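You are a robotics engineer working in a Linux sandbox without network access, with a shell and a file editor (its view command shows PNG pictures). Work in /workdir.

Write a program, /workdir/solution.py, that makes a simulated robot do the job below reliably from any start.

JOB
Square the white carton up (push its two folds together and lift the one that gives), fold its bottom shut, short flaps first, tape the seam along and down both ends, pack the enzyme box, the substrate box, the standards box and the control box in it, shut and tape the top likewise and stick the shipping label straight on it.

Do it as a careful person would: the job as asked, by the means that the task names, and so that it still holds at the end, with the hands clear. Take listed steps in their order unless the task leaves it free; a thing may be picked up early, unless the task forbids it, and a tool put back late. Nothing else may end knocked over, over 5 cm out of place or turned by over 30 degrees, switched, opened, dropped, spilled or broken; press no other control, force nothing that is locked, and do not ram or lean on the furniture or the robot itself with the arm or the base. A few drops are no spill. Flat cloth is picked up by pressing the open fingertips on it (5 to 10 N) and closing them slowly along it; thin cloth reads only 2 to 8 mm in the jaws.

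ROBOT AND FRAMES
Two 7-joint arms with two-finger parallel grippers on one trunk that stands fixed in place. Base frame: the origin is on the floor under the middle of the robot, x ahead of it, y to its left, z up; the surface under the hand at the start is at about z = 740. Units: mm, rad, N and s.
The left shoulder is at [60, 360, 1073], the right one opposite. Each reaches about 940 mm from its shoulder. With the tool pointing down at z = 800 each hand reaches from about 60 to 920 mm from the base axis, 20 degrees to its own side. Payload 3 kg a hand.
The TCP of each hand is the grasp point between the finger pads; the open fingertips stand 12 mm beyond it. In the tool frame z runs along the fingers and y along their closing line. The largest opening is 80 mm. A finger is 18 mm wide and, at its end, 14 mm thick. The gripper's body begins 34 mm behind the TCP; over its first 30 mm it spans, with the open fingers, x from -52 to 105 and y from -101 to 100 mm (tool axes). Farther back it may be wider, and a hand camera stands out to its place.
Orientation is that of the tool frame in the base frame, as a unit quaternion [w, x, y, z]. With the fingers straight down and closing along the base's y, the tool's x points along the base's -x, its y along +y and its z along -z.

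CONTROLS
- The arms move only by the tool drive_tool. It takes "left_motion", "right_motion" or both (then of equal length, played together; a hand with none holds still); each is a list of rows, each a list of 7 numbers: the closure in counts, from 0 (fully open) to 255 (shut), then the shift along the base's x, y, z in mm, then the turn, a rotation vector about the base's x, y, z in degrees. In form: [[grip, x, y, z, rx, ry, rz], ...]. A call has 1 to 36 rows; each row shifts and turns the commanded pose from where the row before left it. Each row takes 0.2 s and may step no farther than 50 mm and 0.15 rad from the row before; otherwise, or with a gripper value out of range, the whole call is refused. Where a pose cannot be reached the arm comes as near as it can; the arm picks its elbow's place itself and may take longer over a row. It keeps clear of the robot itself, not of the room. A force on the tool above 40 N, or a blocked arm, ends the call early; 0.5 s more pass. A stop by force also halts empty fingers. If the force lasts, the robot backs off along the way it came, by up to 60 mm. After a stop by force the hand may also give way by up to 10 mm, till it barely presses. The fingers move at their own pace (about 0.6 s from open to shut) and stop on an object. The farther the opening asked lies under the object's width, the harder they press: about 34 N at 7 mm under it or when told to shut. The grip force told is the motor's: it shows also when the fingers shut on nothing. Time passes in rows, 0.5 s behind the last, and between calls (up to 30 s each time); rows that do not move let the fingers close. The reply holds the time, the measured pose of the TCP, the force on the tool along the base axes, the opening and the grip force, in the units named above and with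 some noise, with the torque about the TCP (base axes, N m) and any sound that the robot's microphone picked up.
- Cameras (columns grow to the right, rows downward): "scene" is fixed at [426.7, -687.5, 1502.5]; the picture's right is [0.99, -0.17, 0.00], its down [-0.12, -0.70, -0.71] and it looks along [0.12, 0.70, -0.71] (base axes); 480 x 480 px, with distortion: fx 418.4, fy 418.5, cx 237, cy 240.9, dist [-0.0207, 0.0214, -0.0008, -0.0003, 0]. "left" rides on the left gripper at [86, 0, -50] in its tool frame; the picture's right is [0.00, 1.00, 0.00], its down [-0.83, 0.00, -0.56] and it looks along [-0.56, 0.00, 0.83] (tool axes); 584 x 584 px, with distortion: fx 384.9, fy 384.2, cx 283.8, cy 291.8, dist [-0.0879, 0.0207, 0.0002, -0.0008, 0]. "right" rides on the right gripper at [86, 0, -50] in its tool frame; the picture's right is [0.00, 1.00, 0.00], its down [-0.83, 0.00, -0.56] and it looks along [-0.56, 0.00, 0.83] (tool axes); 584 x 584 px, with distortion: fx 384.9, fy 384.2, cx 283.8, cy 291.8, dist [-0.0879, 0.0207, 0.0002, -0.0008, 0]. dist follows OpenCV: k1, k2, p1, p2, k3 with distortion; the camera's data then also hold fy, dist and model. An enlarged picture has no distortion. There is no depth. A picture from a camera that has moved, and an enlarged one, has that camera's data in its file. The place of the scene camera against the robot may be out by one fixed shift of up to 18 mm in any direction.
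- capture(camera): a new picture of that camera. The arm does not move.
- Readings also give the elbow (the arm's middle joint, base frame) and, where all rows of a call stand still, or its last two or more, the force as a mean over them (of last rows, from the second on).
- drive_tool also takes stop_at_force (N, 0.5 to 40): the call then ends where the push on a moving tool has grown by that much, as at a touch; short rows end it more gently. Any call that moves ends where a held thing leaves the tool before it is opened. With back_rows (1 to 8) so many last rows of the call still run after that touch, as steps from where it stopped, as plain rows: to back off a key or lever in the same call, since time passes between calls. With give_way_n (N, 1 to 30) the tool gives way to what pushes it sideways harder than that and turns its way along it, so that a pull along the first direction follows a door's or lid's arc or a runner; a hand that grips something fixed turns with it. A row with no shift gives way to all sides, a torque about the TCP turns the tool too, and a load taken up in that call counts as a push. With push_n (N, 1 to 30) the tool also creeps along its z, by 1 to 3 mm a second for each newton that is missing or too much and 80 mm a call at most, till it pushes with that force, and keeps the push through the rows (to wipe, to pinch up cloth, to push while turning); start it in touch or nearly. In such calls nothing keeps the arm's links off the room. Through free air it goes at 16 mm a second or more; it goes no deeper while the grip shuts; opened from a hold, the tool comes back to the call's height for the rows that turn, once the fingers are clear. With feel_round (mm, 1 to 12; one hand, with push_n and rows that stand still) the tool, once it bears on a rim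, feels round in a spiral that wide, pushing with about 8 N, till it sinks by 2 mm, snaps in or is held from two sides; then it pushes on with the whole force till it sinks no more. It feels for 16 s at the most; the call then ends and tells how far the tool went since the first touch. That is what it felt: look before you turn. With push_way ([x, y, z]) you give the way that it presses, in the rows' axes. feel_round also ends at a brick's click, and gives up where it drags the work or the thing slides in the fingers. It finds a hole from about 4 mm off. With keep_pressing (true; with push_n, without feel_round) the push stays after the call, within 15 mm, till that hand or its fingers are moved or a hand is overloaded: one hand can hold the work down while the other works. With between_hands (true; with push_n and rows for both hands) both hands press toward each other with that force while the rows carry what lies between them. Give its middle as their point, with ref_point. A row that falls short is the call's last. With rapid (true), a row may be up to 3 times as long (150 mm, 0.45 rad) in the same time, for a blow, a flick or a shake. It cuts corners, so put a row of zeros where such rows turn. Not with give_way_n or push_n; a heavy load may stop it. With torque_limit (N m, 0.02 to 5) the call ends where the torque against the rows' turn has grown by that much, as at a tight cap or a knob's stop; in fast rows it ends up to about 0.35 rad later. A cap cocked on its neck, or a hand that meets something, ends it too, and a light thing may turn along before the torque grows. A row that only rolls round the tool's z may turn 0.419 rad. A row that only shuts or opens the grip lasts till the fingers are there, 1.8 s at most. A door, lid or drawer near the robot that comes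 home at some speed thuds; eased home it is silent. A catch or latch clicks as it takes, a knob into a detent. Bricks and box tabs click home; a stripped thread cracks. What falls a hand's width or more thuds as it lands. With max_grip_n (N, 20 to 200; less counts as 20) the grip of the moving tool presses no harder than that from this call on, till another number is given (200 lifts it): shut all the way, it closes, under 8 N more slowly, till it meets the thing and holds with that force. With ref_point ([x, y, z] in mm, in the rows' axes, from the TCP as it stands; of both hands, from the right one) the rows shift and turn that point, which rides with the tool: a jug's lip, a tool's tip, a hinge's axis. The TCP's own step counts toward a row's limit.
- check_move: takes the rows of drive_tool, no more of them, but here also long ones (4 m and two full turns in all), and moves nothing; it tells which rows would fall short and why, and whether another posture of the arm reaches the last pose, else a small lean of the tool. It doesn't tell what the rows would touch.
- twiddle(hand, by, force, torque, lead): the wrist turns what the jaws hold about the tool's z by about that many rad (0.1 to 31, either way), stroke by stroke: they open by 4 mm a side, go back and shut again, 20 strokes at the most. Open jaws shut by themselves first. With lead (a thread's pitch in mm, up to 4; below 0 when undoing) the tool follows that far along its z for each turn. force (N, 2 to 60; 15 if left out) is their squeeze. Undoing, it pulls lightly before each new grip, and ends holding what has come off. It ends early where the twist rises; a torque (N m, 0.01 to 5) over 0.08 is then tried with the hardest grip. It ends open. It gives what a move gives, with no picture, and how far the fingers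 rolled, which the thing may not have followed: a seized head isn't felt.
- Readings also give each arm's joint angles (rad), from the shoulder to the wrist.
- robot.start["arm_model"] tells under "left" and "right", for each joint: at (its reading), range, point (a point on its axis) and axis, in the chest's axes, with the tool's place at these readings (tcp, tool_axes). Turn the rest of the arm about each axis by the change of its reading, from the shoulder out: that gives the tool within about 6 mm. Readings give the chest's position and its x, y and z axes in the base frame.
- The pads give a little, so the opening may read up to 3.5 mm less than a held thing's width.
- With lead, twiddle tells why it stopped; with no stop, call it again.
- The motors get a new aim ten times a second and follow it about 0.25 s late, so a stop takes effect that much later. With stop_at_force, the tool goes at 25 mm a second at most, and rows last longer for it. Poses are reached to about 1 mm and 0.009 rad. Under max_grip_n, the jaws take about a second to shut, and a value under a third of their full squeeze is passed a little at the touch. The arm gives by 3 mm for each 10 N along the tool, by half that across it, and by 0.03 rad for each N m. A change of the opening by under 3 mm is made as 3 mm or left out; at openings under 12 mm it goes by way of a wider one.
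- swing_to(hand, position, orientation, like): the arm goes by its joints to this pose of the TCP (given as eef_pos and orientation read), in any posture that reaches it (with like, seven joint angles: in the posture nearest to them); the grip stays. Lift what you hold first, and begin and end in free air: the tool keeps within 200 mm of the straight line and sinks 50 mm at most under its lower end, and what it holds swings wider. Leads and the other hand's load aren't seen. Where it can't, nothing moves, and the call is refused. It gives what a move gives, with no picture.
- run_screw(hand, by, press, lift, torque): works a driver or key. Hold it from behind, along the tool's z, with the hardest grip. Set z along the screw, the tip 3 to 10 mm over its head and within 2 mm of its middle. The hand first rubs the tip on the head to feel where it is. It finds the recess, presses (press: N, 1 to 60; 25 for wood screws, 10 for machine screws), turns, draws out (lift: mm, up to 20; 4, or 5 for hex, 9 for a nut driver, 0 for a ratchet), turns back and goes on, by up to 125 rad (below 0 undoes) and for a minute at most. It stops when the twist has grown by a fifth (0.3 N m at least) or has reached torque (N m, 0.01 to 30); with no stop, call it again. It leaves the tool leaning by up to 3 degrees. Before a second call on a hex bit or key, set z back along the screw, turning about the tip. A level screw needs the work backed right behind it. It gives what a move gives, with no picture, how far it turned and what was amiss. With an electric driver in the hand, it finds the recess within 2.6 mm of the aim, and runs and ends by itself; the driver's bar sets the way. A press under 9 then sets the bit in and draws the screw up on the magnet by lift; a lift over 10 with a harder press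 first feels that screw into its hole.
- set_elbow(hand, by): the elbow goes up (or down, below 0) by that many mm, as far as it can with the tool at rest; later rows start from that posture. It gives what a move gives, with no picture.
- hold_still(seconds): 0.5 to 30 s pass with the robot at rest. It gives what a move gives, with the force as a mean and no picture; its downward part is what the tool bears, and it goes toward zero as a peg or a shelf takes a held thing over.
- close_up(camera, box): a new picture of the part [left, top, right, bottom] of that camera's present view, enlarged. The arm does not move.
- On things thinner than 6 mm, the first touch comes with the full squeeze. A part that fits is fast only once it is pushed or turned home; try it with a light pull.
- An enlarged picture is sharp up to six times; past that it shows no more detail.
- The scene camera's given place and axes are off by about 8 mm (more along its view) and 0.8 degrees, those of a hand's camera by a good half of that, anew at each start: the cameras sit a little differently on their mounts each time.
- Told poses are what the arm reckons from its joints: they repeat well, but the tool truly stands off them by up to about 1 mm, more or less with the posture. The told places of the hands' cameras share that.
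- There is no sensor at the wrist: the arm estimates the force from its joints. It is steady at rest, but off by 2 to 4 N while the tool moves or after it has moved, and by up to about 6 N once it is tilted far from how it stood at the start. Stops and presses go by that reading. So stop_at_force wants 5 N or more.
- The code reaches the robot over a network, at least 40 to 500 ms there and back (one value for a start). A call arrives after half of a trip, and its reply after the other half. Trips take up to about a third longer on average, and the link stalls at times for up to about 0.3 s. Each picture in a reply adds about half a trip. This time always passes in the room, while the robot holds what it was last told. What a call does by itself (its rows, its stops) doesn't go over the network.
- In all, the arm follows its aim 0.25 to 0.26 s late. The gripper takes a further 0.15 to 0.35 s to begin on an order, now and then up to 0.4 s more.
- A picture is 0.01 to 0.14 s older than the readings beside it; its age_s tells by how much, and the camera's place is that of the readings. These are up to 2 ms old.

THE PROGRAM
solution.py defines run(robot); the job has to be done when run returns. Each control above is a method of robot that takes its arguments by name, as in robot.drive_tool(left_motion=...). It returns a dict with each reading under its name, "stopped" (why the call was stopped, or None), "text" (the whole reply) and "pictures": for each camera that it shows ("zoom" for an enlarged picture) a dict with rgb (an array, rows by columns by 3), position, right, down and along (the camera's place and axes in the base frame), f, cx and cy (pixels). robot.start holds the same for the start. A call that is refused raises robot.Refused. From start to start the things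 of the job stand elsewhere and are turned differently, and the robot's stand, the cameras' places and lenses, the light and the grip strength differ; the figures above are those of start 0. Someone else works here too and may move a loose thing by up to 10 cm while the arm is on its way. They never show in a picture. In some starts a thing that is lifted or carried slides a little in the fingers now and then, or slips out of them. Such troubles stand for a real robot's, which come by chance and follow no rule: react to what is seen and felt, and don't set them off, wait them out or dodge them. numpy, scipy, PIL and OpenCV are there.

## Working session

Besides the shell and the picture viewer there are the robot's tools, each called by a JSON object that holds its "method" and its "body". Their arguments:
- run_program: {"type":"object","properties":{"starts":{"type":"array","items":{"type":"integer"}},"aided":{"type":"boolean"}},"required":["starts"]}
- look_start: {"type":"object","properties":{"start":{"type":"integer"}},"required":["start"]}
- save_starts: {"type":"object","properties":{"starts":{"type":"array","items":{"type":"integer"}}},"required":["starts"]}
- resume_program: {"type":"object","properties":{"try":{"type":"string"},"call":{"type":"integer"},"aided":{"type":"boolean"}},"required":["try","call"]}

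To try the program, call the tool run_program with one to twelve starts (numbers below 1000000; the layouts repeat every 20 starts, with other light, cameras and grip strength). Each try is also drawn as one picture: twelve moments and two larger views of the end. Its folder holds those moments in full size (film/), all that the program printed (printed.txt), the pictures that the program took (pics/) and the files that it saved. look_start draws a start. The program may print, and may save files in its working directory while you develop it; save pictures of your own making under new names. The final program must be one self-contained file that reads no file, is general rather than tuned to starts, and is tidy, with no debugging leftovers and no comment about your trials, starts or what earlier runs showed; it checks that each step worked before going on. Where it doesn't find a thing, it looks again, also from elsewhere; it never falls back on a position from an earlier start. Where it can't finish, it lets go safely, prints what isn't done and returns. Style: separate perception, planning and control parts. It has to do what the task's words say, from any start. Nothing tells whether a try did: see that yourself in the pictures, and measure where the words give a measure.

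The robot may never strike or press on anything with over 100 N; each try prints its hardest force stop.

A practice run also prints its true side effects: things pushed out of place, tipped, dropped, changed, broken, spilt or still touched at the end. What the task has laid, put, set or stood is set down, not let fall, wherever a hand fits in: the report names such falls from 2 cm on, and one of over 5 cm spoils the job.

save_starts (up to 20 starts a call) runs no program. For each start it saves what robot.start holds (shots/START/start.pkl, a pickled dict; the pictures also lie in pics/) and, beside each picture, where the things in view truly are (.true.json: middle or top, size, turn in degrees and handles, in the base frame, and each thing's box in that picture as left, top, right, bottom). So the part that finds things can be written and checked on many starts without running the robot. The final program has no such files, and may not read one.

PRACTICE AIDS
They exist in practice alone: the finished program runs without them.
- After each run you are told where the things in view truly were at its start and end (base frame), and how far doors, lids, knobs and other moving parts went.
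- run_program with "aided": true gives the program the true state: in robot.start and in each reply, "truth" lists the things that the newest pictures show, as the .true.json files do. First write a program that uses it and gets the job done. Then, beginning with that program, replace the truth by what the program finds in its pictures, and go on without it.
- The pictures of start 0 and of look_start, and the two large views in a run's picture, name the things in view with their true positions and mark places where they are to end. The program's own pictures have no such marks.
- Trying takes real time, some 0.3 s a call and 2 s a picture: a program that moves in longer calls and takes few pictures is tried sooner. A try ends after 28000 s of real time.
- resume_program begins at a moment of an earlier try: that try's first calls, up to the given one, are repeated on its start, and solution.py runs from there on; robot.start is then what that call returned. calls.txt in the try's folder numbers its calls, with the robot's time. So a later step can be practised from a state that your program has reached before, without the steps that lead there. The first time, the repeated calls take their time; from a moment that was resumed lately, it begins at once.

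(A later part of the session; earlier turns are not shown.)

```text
truly, parts that move: white carton back wall turns from 90 (shut) to 0 (open) degrees: 178 at the start, 45 to 178 on the way, 92.3 at the end; white carton right wall turns from 90 (shut) to 0 (open) degrees: 2 at the start, 2 to 135 on the way, 87.7 at the end; white carton back top flap turns from 90 (shut) to 0 (open) degrees: 0 at the start, -1.2 to 3 on the way, 1.4 at the end; white carton right top flap turns from 90 (shut) to 0 (open) degrees: -0 at the start, -0 to -0 on the way, 0 at the end; white carton back bottom flap turns from 90 (shut) to 0 (open) degrees: 0 at the start, -86 to 90.3 on the way, 53.4 at the end; white carton right bottom flap turns from 90 (shut) to 0 (open) degrees: -0 at the start, -0 to 151.2 on the way, 90 at the end; white carton left bottom flap turns from 90 (shut) to 0 (open) degrees: 0 at the start, 0 to 150.1 on the way, 90 at the end; white carton front top flap turns from 90 (shut) to 0 (open) degrees: 0 at the start, -0.6 to 2.4 on the way, 0 at the end
AGAIN tape1 173 drop 1.04 [ 727.   45. 1139.].
150 889,118,-144roll 578,-190,-143roll 573,-250,3plat 621,-322,-4plat
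AGAIN tape1 357 drop 0.75 [ 720.   46. 1003.].
6 624,-322,-4plat
  off 390 tape1 find_carton {'x': -3.8}
AGAIN tape1 403 drop 0.55 [713. -88. 978.].
121 616,-33,-178roll 575,-258,-2plat 622,-321,-4plat
AGAIN tape1 557 drop 0.49 [698. -93. 976.].
120 619,-35,-177roll 578,-254,6plat 621,-324,-3plat
  off 695 tape1 find_carton {'x': -3.8}
AGAIN tape1 723 test over.
FAILED tape1

start 19: the program ran to its end; ended at 1590 s after 557 calls; force stops 0; side effects: tape gun is still touched; picture: runs/092_start19/film.png
truly, at the start (base frame, mm): white carton middle [501.0, 270.0, 742.0], turned -109.0 degrees; enzyme box middle [416.0, 507.0, 758.0], turned 65.0 degrees; white carton inside top [458.0, 285.0, 828.0], turned -109.0 degrees; substrate box middle [728.0, 378.0, 759.0], turned 134.0 degrees; standards box middle [660.0, 552.0, 757.0], turned 56.0 degrees; control box middle [555.0, 465.0, 756.0], turned 134.0 degrees; shipping label middle [519.0, -377.0, 815.0], turned -129.0 degrees; white carton back top flap middle [533.0, 79.0, 752.0], turned to 0.0 degrees (shut 90.0, open 0.0); white carton back wall middle [445.0, 110.0, 752.0], turned to 178.0 degrees (shut 90.0, open 0.0); white carton left bottom flap middle [427.0, 333.0, 749.0], turned to 0.0 degrees (shut 90.0, open 0.0); white carton left wall middle [512.0, 304.0, 749.0], turned to 2.0 degrees (shut 90.0, open 0.0); white carton back bottom flap middle [356.0, 141.0, 752.0], turned to 0.0 degrees (shut 90.0, open 0.0); white carton front bottom flap middle [412.0, 301.0, 742.0], turned to 0.0 degrees (shut 90.0, open 0.0); blue tape gun middle [557.0, -201.0, 769.0], turned 3.0 degrees; white carton left top flap middle [597.0, 274.0, 749.0], turned to 0.0 degrees (shut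 90.0, open 0.0); white carton front top flap middle [589.0, 240.0, 742.0], turned to 0.0 degrees (shut 90.0, open 0.0)
truly, at the end (base frame, mm): white carton middle [513.0, 318.0, 876.0], turned 179.0 degrees; enzyme box middle [381.0, 595.0, 758.0], turned 100.0 degrees; white carton inside top [511.0, 231.0, 921.0], turned 179.0 degrees; shipping label middle [519.0, -377.0, 815.0], turned -129.0 degrees; blue tape gun middle [543.0, -81.0, 767.0], turned 77.0 degrees; white carton front bottom flap middle [512.0, 283.0, 953.0], turned to 53.0 degrees (shut 90.0, open 0.0); white carton right bottom flap middle [429.0, 231.0, 923.0], turned to 90.9 degrees (shut 90.0, open 0.0); white carton back top flap middle [502.0, 144.0, 783.0], turned to -0.8 degrees (shut 90.0, open 0.0); white carton back wall middle [502.0, 144.0, 876.0], turned to 92.3 degrees (shut 90.0, open 0.0); white carton left bottom flap middle [586.0, 231.0, 923.0], turned to 90.0 degrees (shut 90.0, open 0.0); label feeder middle [539.0, -393.0, 777.0], turned -129.0 degrees; white carton back bottom flap middle [503.0, 179.0, 953.0], turned to 53.4 degrees (shut 90.0, open 0.0); white carton right wall middle [386.0, 234.0, 876.0], turned to 87.7 degrees (shut 90.0, open 0.0); white carton left wall middle [629.0, 228.0, 876.0], turned to 87.7 degrees (shut 90.0, open 0.0); white carton right top flap middle [386.0, 234.0, 787.0], turned to 0.0 degrees (shut 90.0, open 0.0)
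truly, parts that move: white carton back top flap turns from 90 (shut) to 0 (open) degrees: 0 at the start, -0.9 to 3.7 on the way, -0.8 at the end; white carton back wall turns from 90 (shut) to 0 (open) degrees: 178 at the start, 45 to 178 on the way, 92.3 at the end; white carton left bottom flap turns from 90 (shut) to 0 (open) degrees: 0 at the start, 0 to 150.5 on the way, 90 at the end; white carton left wall turns from 90 (shut) to 0 (open) degrees: 2 at the start, 2 to 135 on the way, 87.7 at the end; white carton back bottom flap turns from 90 (shut) to 0 (open) degrees: 0 at the start, -86 to 90.3 on the way, 53.4 at the end; white carton front bottom flap turns from 90 (shut) to 0 (open) degrees: 0 at the start, -85.5 to 90.3 on the way, 53 at the end; white carton left top flap turns from 90 (shut) to 0 (open) degrees: 0 at the start, 0 to 1.1 on the way, 1.1 at the end; white carton front top flap turns from 90 (shut) to 0 (open) degrees: 0 at the start, 0 to 2.1 on the way, 2.1 at the end
AGAIN tape1 173 drop 0.94 [ 701.   42. 1120.].
  off 207 tape1 find_gun {'x': 133.5, 'y': -71.4, 'yaw': -129.0}
  off 263 tape1 find_gun {'x': 3.6}
121 877,0,123tape 775,-12,84hub 554,-83,90hub
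AGAIN tape1 306 row 9 (right hand): the force on the tool changed by as much as was asked
20 552,-83,88hub
AGAIN tape1 337 row 10 (right hand): the force on the tool changed by as much as was asked
20 551,-82,86hub
AGAIN tape1 368 row 9 (right hand): the force on the tool changed by as much as was asked
20 550,-82,85hub
AGAIN tape1 399 row 9 (right hand): the force on the tool changed by as much as was asked
20 550,-82,84hub
AGAIN tape1 431 row 9 (right hand): the force on the tool changed by as much as was asked
20 549,-81,83hub
AGAIN tape1 462 row 10 (right hand): the force on the tool changed by as much as was asked
20 548,-80,82hub
AGAIN tape1 493 row 10 (right hand): the force on the tool changed by as much as was asked
20 547,-80,80hub
AGAIN tape1 524 row 10 (right hand): the force on the tool changed by as much as was asked
20 546,-79,79hub
AGAIN tape1 556 row 10 (right hand): the force on the tool changed by as much as was asked
FAILED tape1
```

```bash
cd /workdir; wc -l src/*.py; grep -n "^def \|^class \|    def " src/plan.py src/job.py src/arms.py
```

```text
    99 src/aid.py
   220 src/arms.py
   231 src/base.py
    24 src/extra.py
   841 src/job.py
   575 src/plan.py
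   529 src/see.py
    14 src/truesee.py
  2533 total
src/plan.py:14:def shifted(pose, shift):
src/plan.py:18:def opened(pose, opening):
src/plan.py:22:def leaning(out, angle):
src/plan.py:27:def touching(point, R, tool_point, opening=None):
src/plan.py:32:def fingertips_on(point, normal, R, opening):
src/plan.py:37:def press_pose(point, out, lean, opening):
src/plan.py:42:def viewing(eye, target, out=None):
src/plan.py:50:def survey_poses(ahead):
src/plan.py:56:    def view(index, side):
src/plan.py:64:def carton_view_poses(middle, other=False):
src/plan.py:72:def end_view_poses(carton):
src/plan.py:78:def inside_view_poses(carton):
src/plan.py:84:class Workplace:
src/plan.py:90:    def free_from(self):
src/plan.py:94:    def standing(self):
src/plan.py:99:    def has_ready(self, gun):
src/plan.py:102:    def aside_from(self, gun):
src/plan.py:108:    def gun_spot(self):
src/plan.py:112:    def has_room_at(self, point):
src/plan.py:119:    def lying(self):
src/plan.py:123:    def squared(self):
src/plan.py:127:    def slots(self):
src/plan.py:133:def footprint_gap(place, half_sizes, box):
src/plan.py:141:def room_for(name, place, boxes):
src/plan.py:149:def next_parking_move(workplace, boxes):
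src/plan.py:151:    def lies_in(box, slot):
src/plan.py:166:def forward_pull(workplace, tube, boxes, name):
src/plan.py:178:    def room(pull):
src/plan.py:187:def sideways_pull(carton, box):
src/plan.py:194:def box_sliding_path(box, pull, lean):
src/plan.py:201:def box_grasp(place, size):
src/plan.py:208:def laying_down_path(box):
src/plan.py:217:class Berth:
src/plan.py:224:    def tcp_across(self):
src/plan.py:228:    def lean(self):
src/plan.py:236:def free_berth(carton, name, size, packed):
src/plan.py:238:    def is_free(berth):
src/plan.py:251:def packing_grasp(box, berth):
src/plan.py:257:def lifting_path(box, grasp):
src/plan.py:262:def packing_pose(carton, size, berth):
src/plan.py:274:def nudging_path(carton, name, box):
src/plan.py:276:    def pose(along, across, up, lean, opening):
src/plan.py:292:def dragging_poses(tube, up):
src/plan.py:298:def fold_stop_pose(tube, corner, gap=0.0):
src/plan.py:305:def fold_lift_pose(tube, corner, gap=0.0):
src/plan.py:315:def upper_wall_pose(tube, corner, up):
src/plan.py:322:def standing_up_path(tube, goal):
src/plan.py:336:def spreading_pose(carton, side, angle, reach=68.0, gap=0.0):
src/plan.py:344:def near_flap_opening_pose(carton, angle, reach=68.0, gap=0.0):
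src/plan.py:352:def long_flap_pose(carton, side, along, angle, gap=0.0):
src/plan.py:362:def short_flap_pose(carton, end, angle, reach=50.0, gap=0.0):
src/plan.py:378:def holding_down_path(carton):
src/plan.py:385:def squeezing_pose(carton, side, middle, roll, gap, turn=0.0):
src/plan.py:393:def carton_sliding_path(carton, goal):
src/plan.py:401:def turning_poses(carton, up):
src/plan.py:407:def gun_grasp(gun, grip=GUN_GRIP):
src/plan.py:412:def gun_raising_path(gun, home, grip=GUN_GRIP):
src/plan.py:426:def gun_carrying_path(carton):
src/plan.py:432:def gun_hold(gun):
src/plan.py:439:def gun_sliding_path(gun, spot, goal):
src/plan.py:452:def gun_tipping_path(gun, goal):
src/plan.py:461:def gun_overturning_path(gun, goal):
src/plan.py:464:    def arc(lying, flip, leans):
src/plan.py:475:def gun_recovery(workplace, gun):
src/plan.py:487:def gun_pulling_stops(gun, spot):
src/plan.py:493:def gun_pulling_path(stops, hand):
src/plan.py:502:def gun_towing_path(stops):
src/plan.py:512:def gun_view_poses(gun):
src/plan.py:520:def gun_twist(widening):
src/plan.py:526:def taping_pose(carton, slip, along, up, lean=0.0, twist=0.0):
src/plan.py:529:    def leant(angle):
src/plan.py:538:class LabelGrip:
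src/plan.py:545:    def suited_to(cls, label):
src/plan.py:550:    def plane(self, direction, pitch):
src/plan.py:553:    def pose(self, point, direction, pitch, back=0.0):
src/plan.py:558:    def pinching_path(self, label):
src/plan.py:564:    def carton_yaw(self):
src/plan.py:568:    def over(self, carton, along, up, pitch):
src/plan.py:571:    def pressing_pose(self, carton, along, up):
src/job.py:2:class Job:
src/job.py:5:    def __init__(self, robot):
src/job.py:18:    def view(self, hand):
src/job.py:21:    def look(self, **poses):
src/job.py:27:    def look_over_table(self):
src/job.py:36:    def look_round(self, middle, find):
src/job.py:46:    def track(self, place, hover, find):
src/job.py:51:            def nearby(points):
src/job.py:63:    def locate_tube(self, **expected):
src/job.py:69:    def locate_carton(self, guess=None, **expected):
src/job.py:74:    def find_loose_box(self, name, views, allowed):
src/job.py:75:        def beside_gun(points):
src/job.py:80:    def locate_box(self, name, R=None):
src/job.py:81:        def hover(box):
src/job.py:89:    def locate_gun(self):
src/job.py:95:    def locate_label(self):
src/job.py:96:        def hover(label):
src/job.py:104:    def survey(self):
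src/job.py:118:    def holding_box(self, name, grasp):
src/job.py:137:    def slide_box(self, name, pull, lean=0):
src/job.py:144:    def park_boxes(self):
src/job.py:161:    def lay_down(self, name):
src/job.py:171:    def ready_box(self, name):
src/job.py:185:    def drag_flat(self, tube, goal):
src/job.py:196:    def place_flat(self):
src/job.py:205:    def square_up(self):
src/job.py:211:        def at_folds(corner, gap=0.0):
src/job.py:238:    def stand_bottom_up(self):
src/job.py:256:    def pinching_flap(self, hand):
src/job.py:267:    def spread_long_flaps(self):
src/job.py:270:        def both(*numbers):
src/job.py:283:    def open_near_flap(self):
src/job.py:300:    def fold_short_flaps(self, near_angle):
src/job.py:307:        def both(angle, *numbers):
src/job.py:326:    def approach_long_flaps(self, along, **sides):
src/job.py:335:    def turn_long_flaps(self, along, angles, **sides):
src/job.py:339:    def fold_long_flaps(self):
src/job.py:370:    def bring_carton(self, goal):
src/job.py:379:    def lead_gun(self, hand, path):
src/job.py:397:    def pull_gun(self, stops):
src/job.py:404:    def shift_gun(self):
src/job.py:415:    def gun_lies_ready(self):
src/job.py:420:    def ready_gun(self):
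src/job.py:434:    def take_gun(self):
src/job.py:453:    def put_gun_back(self):
src/job.py:472:    def roll(self, *stations, **options):
src/job.py:482:    def bear_on(self, station_at, normal, force):
src/job.py:491:    def hold_flaps_down(self):
src/job.py:503:    def aim_roller(self):
src/job.py:519:    def check_rips(self, least):
src/job.py:524:    def tape_far_end(self):
src/job.py:535:    def tape_along(self, unstrained):
src/job.py:550:    def tape_near_end(self, unstrained):
src/job.py:576:    def seam_is_taped(self):
src/job.py:583:    def tape_seam(self):
src/job.py:608:    def turn_over(self):
src/job.py:615:        def both(middle, roll, gap):
src/job.py:642:    def reach_over_carton(self, pose):
src/job.py:648:    def put_in(self, name):
src/job.py:665:    def lies_inside(self, name):
src/job.py:676:    def pack(self, name):
src/job.py:694:    def turn_for_label(self):
src/job.py:711:    def pinch_label(self):
src/job.py:727:    def peel_label(self):
src/job.py:740:    def stick_label(self):
src/job.py:751:        def press(along, up):
src/job.py:777:    def withdraw(self):
src/job.py:796:    def attempt(self, step):
src/job.py:815:    def steps(self):
src/job.py:816:        def closing(face, near_angle):
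src/job.py:833:def run(robot):
src/arms.py:13:class Arms:
src/arms.py:16:    def __init__(self, robot):
src/arms.py:22:    def pose(self, hand):
src/arms.py:26:    def force(self, hand):
src/arms.py:29:    def width(self, hand):
src/arms.py:32:    def joints(self, hand):
src/arms.py:35:    def miss(self, hand, goal):
src/arms.py:40:    def still_holds(self, hand):
src/arms.py:44:    def call(self, control, **arguments):
src/arms.py:54:    def picture(self, camera):
src/arms.py:57:    def wait(self, seconds):
src/arms.py:60:    def take_aim_from_readings(self, *hands):
src/arms.py:64:    def in_steps(self, paths, step, turn):
src/arms.py:82:    def row_to(self, hand, pose):
src/arms.py:88:    def move(self, step=40.0, turn=8.0, exact=True, gentle=False, **paths):
src/arms.py:108:    def move_one(self, hand, *poses, **options):
src/arms.py:111:    def move_both(self, pairs, **options):
src/arms.py:115:    def shift(self, hand, shift, **options):
src/arms.py:118:    def drag(self, hand, path, clearance):
src/arms.py:129:    def back_off(self, hand):
src/arms.py:132:    def set_down(self, hand, goal, slack, **options):
src/arms.py:140:    def set_opening(self, hand, opening):
src/arms.py:143:    def travel(self, **goals):
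src/arms.py:152:    def reach(self, **goals):
src/arms.py:161:    def swing(self, hand, pose, posture):
src/arms.py:170:    def keep_posture(self, hand, pose, posture, slack):
src/arms.py:175:    def untwist(self):
src/arms.py:182:    def raise_left_elbow(self):
src/arms.py:189:    def reach_side_by_side(self, **goals):
src/arms.py:199:    def press_down(self, hand, force, unloaded):
src/arms.py:205:    def rise(self, *hands):
src/arms.py:210:    def rest(self, *hands):
```

```bash
cd /workdir; sed -n 1,48p src/plan.py; sed -n 84,126p src/plan.py; sed -n 405,536p src/plan.py
```

```text
# ======================================================================================
# Planning
# ======================================================================================

Pose = namedtuple("Pose", "p R opening", defaults=(None, None, None))   # None: as it is
DOWN = frame(-Z, Y)
HAND_ON_GUN = DOWN @ rot(Y, 20)
LABEL_ACROSS = 43.0     # the label goes on the middle of the left flap
PAD = 12.0              # the fingertips stand this far beyond the TCP
WRIST_MIDDLE = 65.0     # the right hand's yaw in the middle of its range


def shifted(pose, shift):
    return pose._replace(p=pose.p + shift)


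def opened(pose, opening):
    return pose._replace(opening=opening)


def leaning(out, angle):
    """Fingers down with the camera on the side `out`, the hand leaning that way."""
    return frame(-Z * cos(angle) - out * sin(angle), np.cross(-Z, out))


def touching(point, R, tool_point, opening=None):
    """The pose that brings a point of the tool to a point of the room."""
    return Pose(point - R @ vec(tool_point), R, opening)


def fingertips_on(point, normal, R, opening):
    """The pose in which the rounded fingertips just touch a surface."""
    return touching(point + 5 * normal, R, (-4, 0, 7), opening)


def press_pose(point, out, lean, opening):
    """Fingertips on a level surface."""
    return touching(point + 5 * Z, leaning(out, lean), (4, 0, 7), opening)


def viewing(eye, target, out=None):
    """The pose from which the hand's camera at `eye` looks at `target`, fingers out of the way."""
    look = unit(vec(target) - vec(eye))
    out = unit(-look * (1, 1, 0)) if out is None else out
    R = frame(look, np.cross(-Z, out)) @ rot(Y, CAMERA_TILT)
    return touching(vec(eye), R, CAMERA_IN_TOOL, 80)

class Workplace:
    """Where on the table the steps are done, clear of the leaflet and of the gun."""
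    table: Table
    gun: Gun

    @property
    def free_from(self):
        return self.gun.at(*GUN_ROLL)[1] + GUN_ROLL_RADIUS

    @property
    def standing(self):
        y, foot = max(self.free_from + 170, 60), self.table.leaflet_foot
        back = min(foot.at(0, y + aside - foot.y)[0] for aside in (-100, 30))
        return Place(max(self.table.front + 137, np.clip(back - 250, 460, 520)), y, 0)

    def has_ready(self, gun):
        return gun.rest == "plate" and gun.near(self.gun, 35, 18)

    def aside_from(self, gun):
        """Where the carton waits while a fallen gun is seen to."""
        y = max(self.free_from + 290, gun.to_base(vec(GUN_HANDLE_END, GUN_ROLL))[:, 1].max() + 230)
        return replace(self.standing, y=np.clip(y, self.standing.y + 50, self.table.left - 200))

    @property
    def gun_spot(self):
        """Where there is then room to turn the gun."""
        return replace(self.gun, x=max(min(self.gun.x - 10, 560), self.table.front + 160), y=self.gun.y + 80)

    def has_room_at(self, point):
        """Whether the right hand can come down upright at this point."""
        ahead, aside, _ = self.table.leaflet_foot.to_own(point)
        return (level_distance(point, SHOULDER["right"]) < 740 and point[0] < self.table.front + 390
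                and (ahead < -90 or abs(aside) > 315))

    @property
    def lying(self):
        return Place(max(self.table.front + 140, 520), self.free_from + 382, 0)

    @property
    def squared(self):
        return replace(self.lying, y=min(self.lying.y, self.standing.y))

    @property


def gun_grasp(gun, grip=GUN_GRIP):
    """The hand is rolled a little, so that its right end passes over a label feeder beside the gun."""
    return Pose(gun.at(*grip), rot(Z, gun.yaw) @ rot(X, -7) @ HAND_ON_GUN, 60)


def gun_raising_path(gun, home, grip=GUN_GRIP):
    """Stands the gun up on its roller, at its own place; lifted flat, it would pivot in the pads.
    The hand goes to the left as far as the roller would swing out to the right."""
    lying = rot(Z, gun.yaw)
    spin = Rotation.from_matrix(frame(-Y, X) @ lying.T).as_rotvec()
    path = [opened(gun_grasp(gun, grip), 0)]
    for share in np.linspace(0.1, 1, 28):
        R = Rotation.from_rotvec(spin * share).as_matrix() @ lying
        _, rightmost, lowest = ((GUN_ROLLER_RIMS - grip) @ R.T @ lying).min(0)
        point = grip[0], max(grip[1], -70 - rightmost), np.interp(share, (0.8, 1), (0, 25)) - lowest
        path.append(Pose(gun.towards(home, share).at(*point), R @ HAND_ON_GUN))
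    return path


def gun_carrying_path(carton):
    """Round the carton to its far wall, low, so that the gun wouldn't fall far."""
    return [shifted(taping_pose(carton, (0, 0), along, height - carton.rim), across * carton.across)
            for along, across, height in ((60, -165, 38), (148, -135, 50), (148, -135, 50), (150, 0, 75))]


def gun_hold(gun):
    """Where a fallen gun is gripped: by its handle, or if it is on edge by what is uppermost."""
    if gun.on_edge:
        return max(gun.to_base(GUN_EXTREMES), key=lambda point: point[2])
    return gun.to_base(GUN_GRIP - 11 * Z) + 11 * Z


def gun_sliding_path(gun, spot, goal):
    """To the left and to the spot, round, and from there to the goal. The hand takes hold the way
    round, and turns the way round, that the wrist's range allows."""
    choices = [wrap(vec(gun.yaw, goal.yaw) + flip - WRIST_MIDDLE) for flip in (0, 180)]
    first, last = min(choices, key=lambda yaws: abs(yaws).max())
    turned = gun.yaw + last - first
    stops = [gun, replace(gun, y=max(gun.y, spot.y)), replace(gun, x=spot.x, y=spot.y),
             replace(gun, x=spot.x, y=spot.y, yaw=turned), replace(gun, x=goal.x, y=goal.y, yaw=turned)]
    places = [start.towards(end, share) for start, end in itertools.pairwise(stops) for share in np.linspace(0, 1, 12)]
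    roll = rot(X, 0 if gun.on_edge else -7)
    return [Pose(gun_hold(place), roll @ rot(Z, WRIST_MIDDLE + first + place.yaw - gun.yaw) @ DOWN) for place in places]


def gun_tipping_path(gun, goal):
    """For a gun on edge: it is slid beside the goal and tilted till it will come down on its plate."""
    side = gun.tilt[1, 2]
    standing = Place(*goal.at(0, 40 * side)[:2], goal.yaw + side * gun.pitch)
    path = gun_sliding_path(gun, goal, standing)
    turns = [rot(standing.along, side * angle) for angle in range(0, 46, 3)]
    return path + [Pose(standing.at() + turn @ (path[-1].p - standing.at()), turn @ path[-1].R) for turn in turns]


def gun_overturning_path(gun, goal):
    """For a gun on its hub: held by the handle's end, it swings down between the pads as it is
    lifted, and on to its plate as it is laid at the goal. The hand leans against the pads' friction."""
    def arc(lying, flip, leans):
        end, R = lying.to_base(GUN_HANDLE_END), rot(Z, lying.yaw + flip) @ DOWN
        foot = vec(*end[:2], TABLE_Z) + 280 * lying.along
        spokes = np.linspace(end + 5 * Z - foot, 292 * Z, 31)
        lengths = np.linspace(np.linalg.norm(spokes[0]), 292, 31)
        return [Pose(foot + unit(spoke) * length, rot(lying.across, -lean) @ R)
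                for spoke, length, lean in zip(spokes, lengths, np.interp(range(31), (0, 15), leans))]

    return [*arc(gun, 180, (0, 35)), Pose(goal.at(0, -20, 300), DOWN), *arc(goal, 0, (10, 50))[::-1]]


def gun_recovery(workplace, gun):
    """The right hand's next path with a fallen gun, and how that is to lie after it."""
    spot = workplace.gun_spot
    reversed_ = replace(spot, yaw=-150, rest="hub")
    if gun.on_edge:
        return gun_tipping_path(gun, spot), spot
    if gun.rest == "hub" and gun.near(reversed_, 40, 25):
        return gun_overturning_path(gun, spot), spot
    goal = reversed_ if gun.rest == "hub" else workplace.gun
    return gun_sliding_path(gun, spot, goal), goal


def gun_pulling_stops(gun, spot):
    """The places through which a far gun is fetched: first straight towards the robot."""
    goal = replace(gun, x=spot.x, y=np.clip(gun.y, spot.y - 20, spot.y + 40))
    return gun, replace(gun, x=min(gun.x, goal.x + 140), y=max(gun.y, goal.y)), goal


def gun_pulling_path(stops, hand):
    """Fingertips on top of the roll, the hand leaning back for reach."""
    first = stops[0]
    out = unit((SHOULDER[hand] - first.at()) * (1, 1, 0))
    rims = first.to_base(GUN_ROLL_RIMS)
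    top = vec(*rims.mean(0)[:2], rims[:, 2].max()) + 25 * out * (first.rest == "plate") + 4 * Z * (first.rest == "hub")
    return [press_pose(top + gun.at() - first.at(), out, 22, 12 if gun.on_edge else 50) for gun in stops]


def gun_towing_path(stops):
    """For a gun on edge with its roller ahead, which would only rock if its roll were pulled: the
    hand holds the roller if that stands up, or else the roll. None if the gun lies otherwise."""
    first, _, last = stops
    if first.rest not in ("roll", "tape") or first.along @ unit(last.at() - first.at()) < 0.4:
        return None
    hold, lean = (GUN_EXTREMES[0], 25) if first.pitch > -15 else (vec(30, -26, 27), 40)
    return [Pose(gun.to_base(hold), leaning(gun.along, lean)) for gun in stops]


def gun_view_poses(gun):
    """One view will do where it lies ready; a fallen gun is looked at from two sides."""
    if gun.rest == "plate" and abs(gun.yaw) < 45:
        return {"right": opened(shifted(gun_grasp(gun), 220 * Z), 80)}
    foot = vec(min(gun.x, 620), gun.y, TABLE_Z)
    return {hand: viewing(foot + eye, gun.at()) for hand, eye in zip(HANDS, ((-70, 290, 520), (0, -200, 430)))}


def gun_twist(widening):
    """How far the handle stands askew between the pads, from how much it has forced them open."""
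    angles = np.arange(30.0)
    return np.interp(widening, GUN_HANDLE_WIDTH * (1 / cos(angles) - 1) + 18 * sin(angles) / cos(angles), angles)


def taping_pose(carton, slip, along, up, lean=0.0, twist=0.0):
    """The gun's roller over the seam, its upright handle leaning towards the robot. `slip` tells
    how far to the left and up the roller has got by the gun's pivoting and sliding in the pads."""
    def leant(angle):
        return rot(carton.across, -angle) @ frame(-carton.across, carton.along)

    to_roller = GUN_ROLLER - GUN_GRIP - slip[1] * X
    return Pose(carton.lid(along, 0, up) - leant(lean) @ to_roller,
                leant(lean + twist) @ rot(Y, -heading((to_roller[0], slip[0]))) @ HAND_ON_GUN)
```

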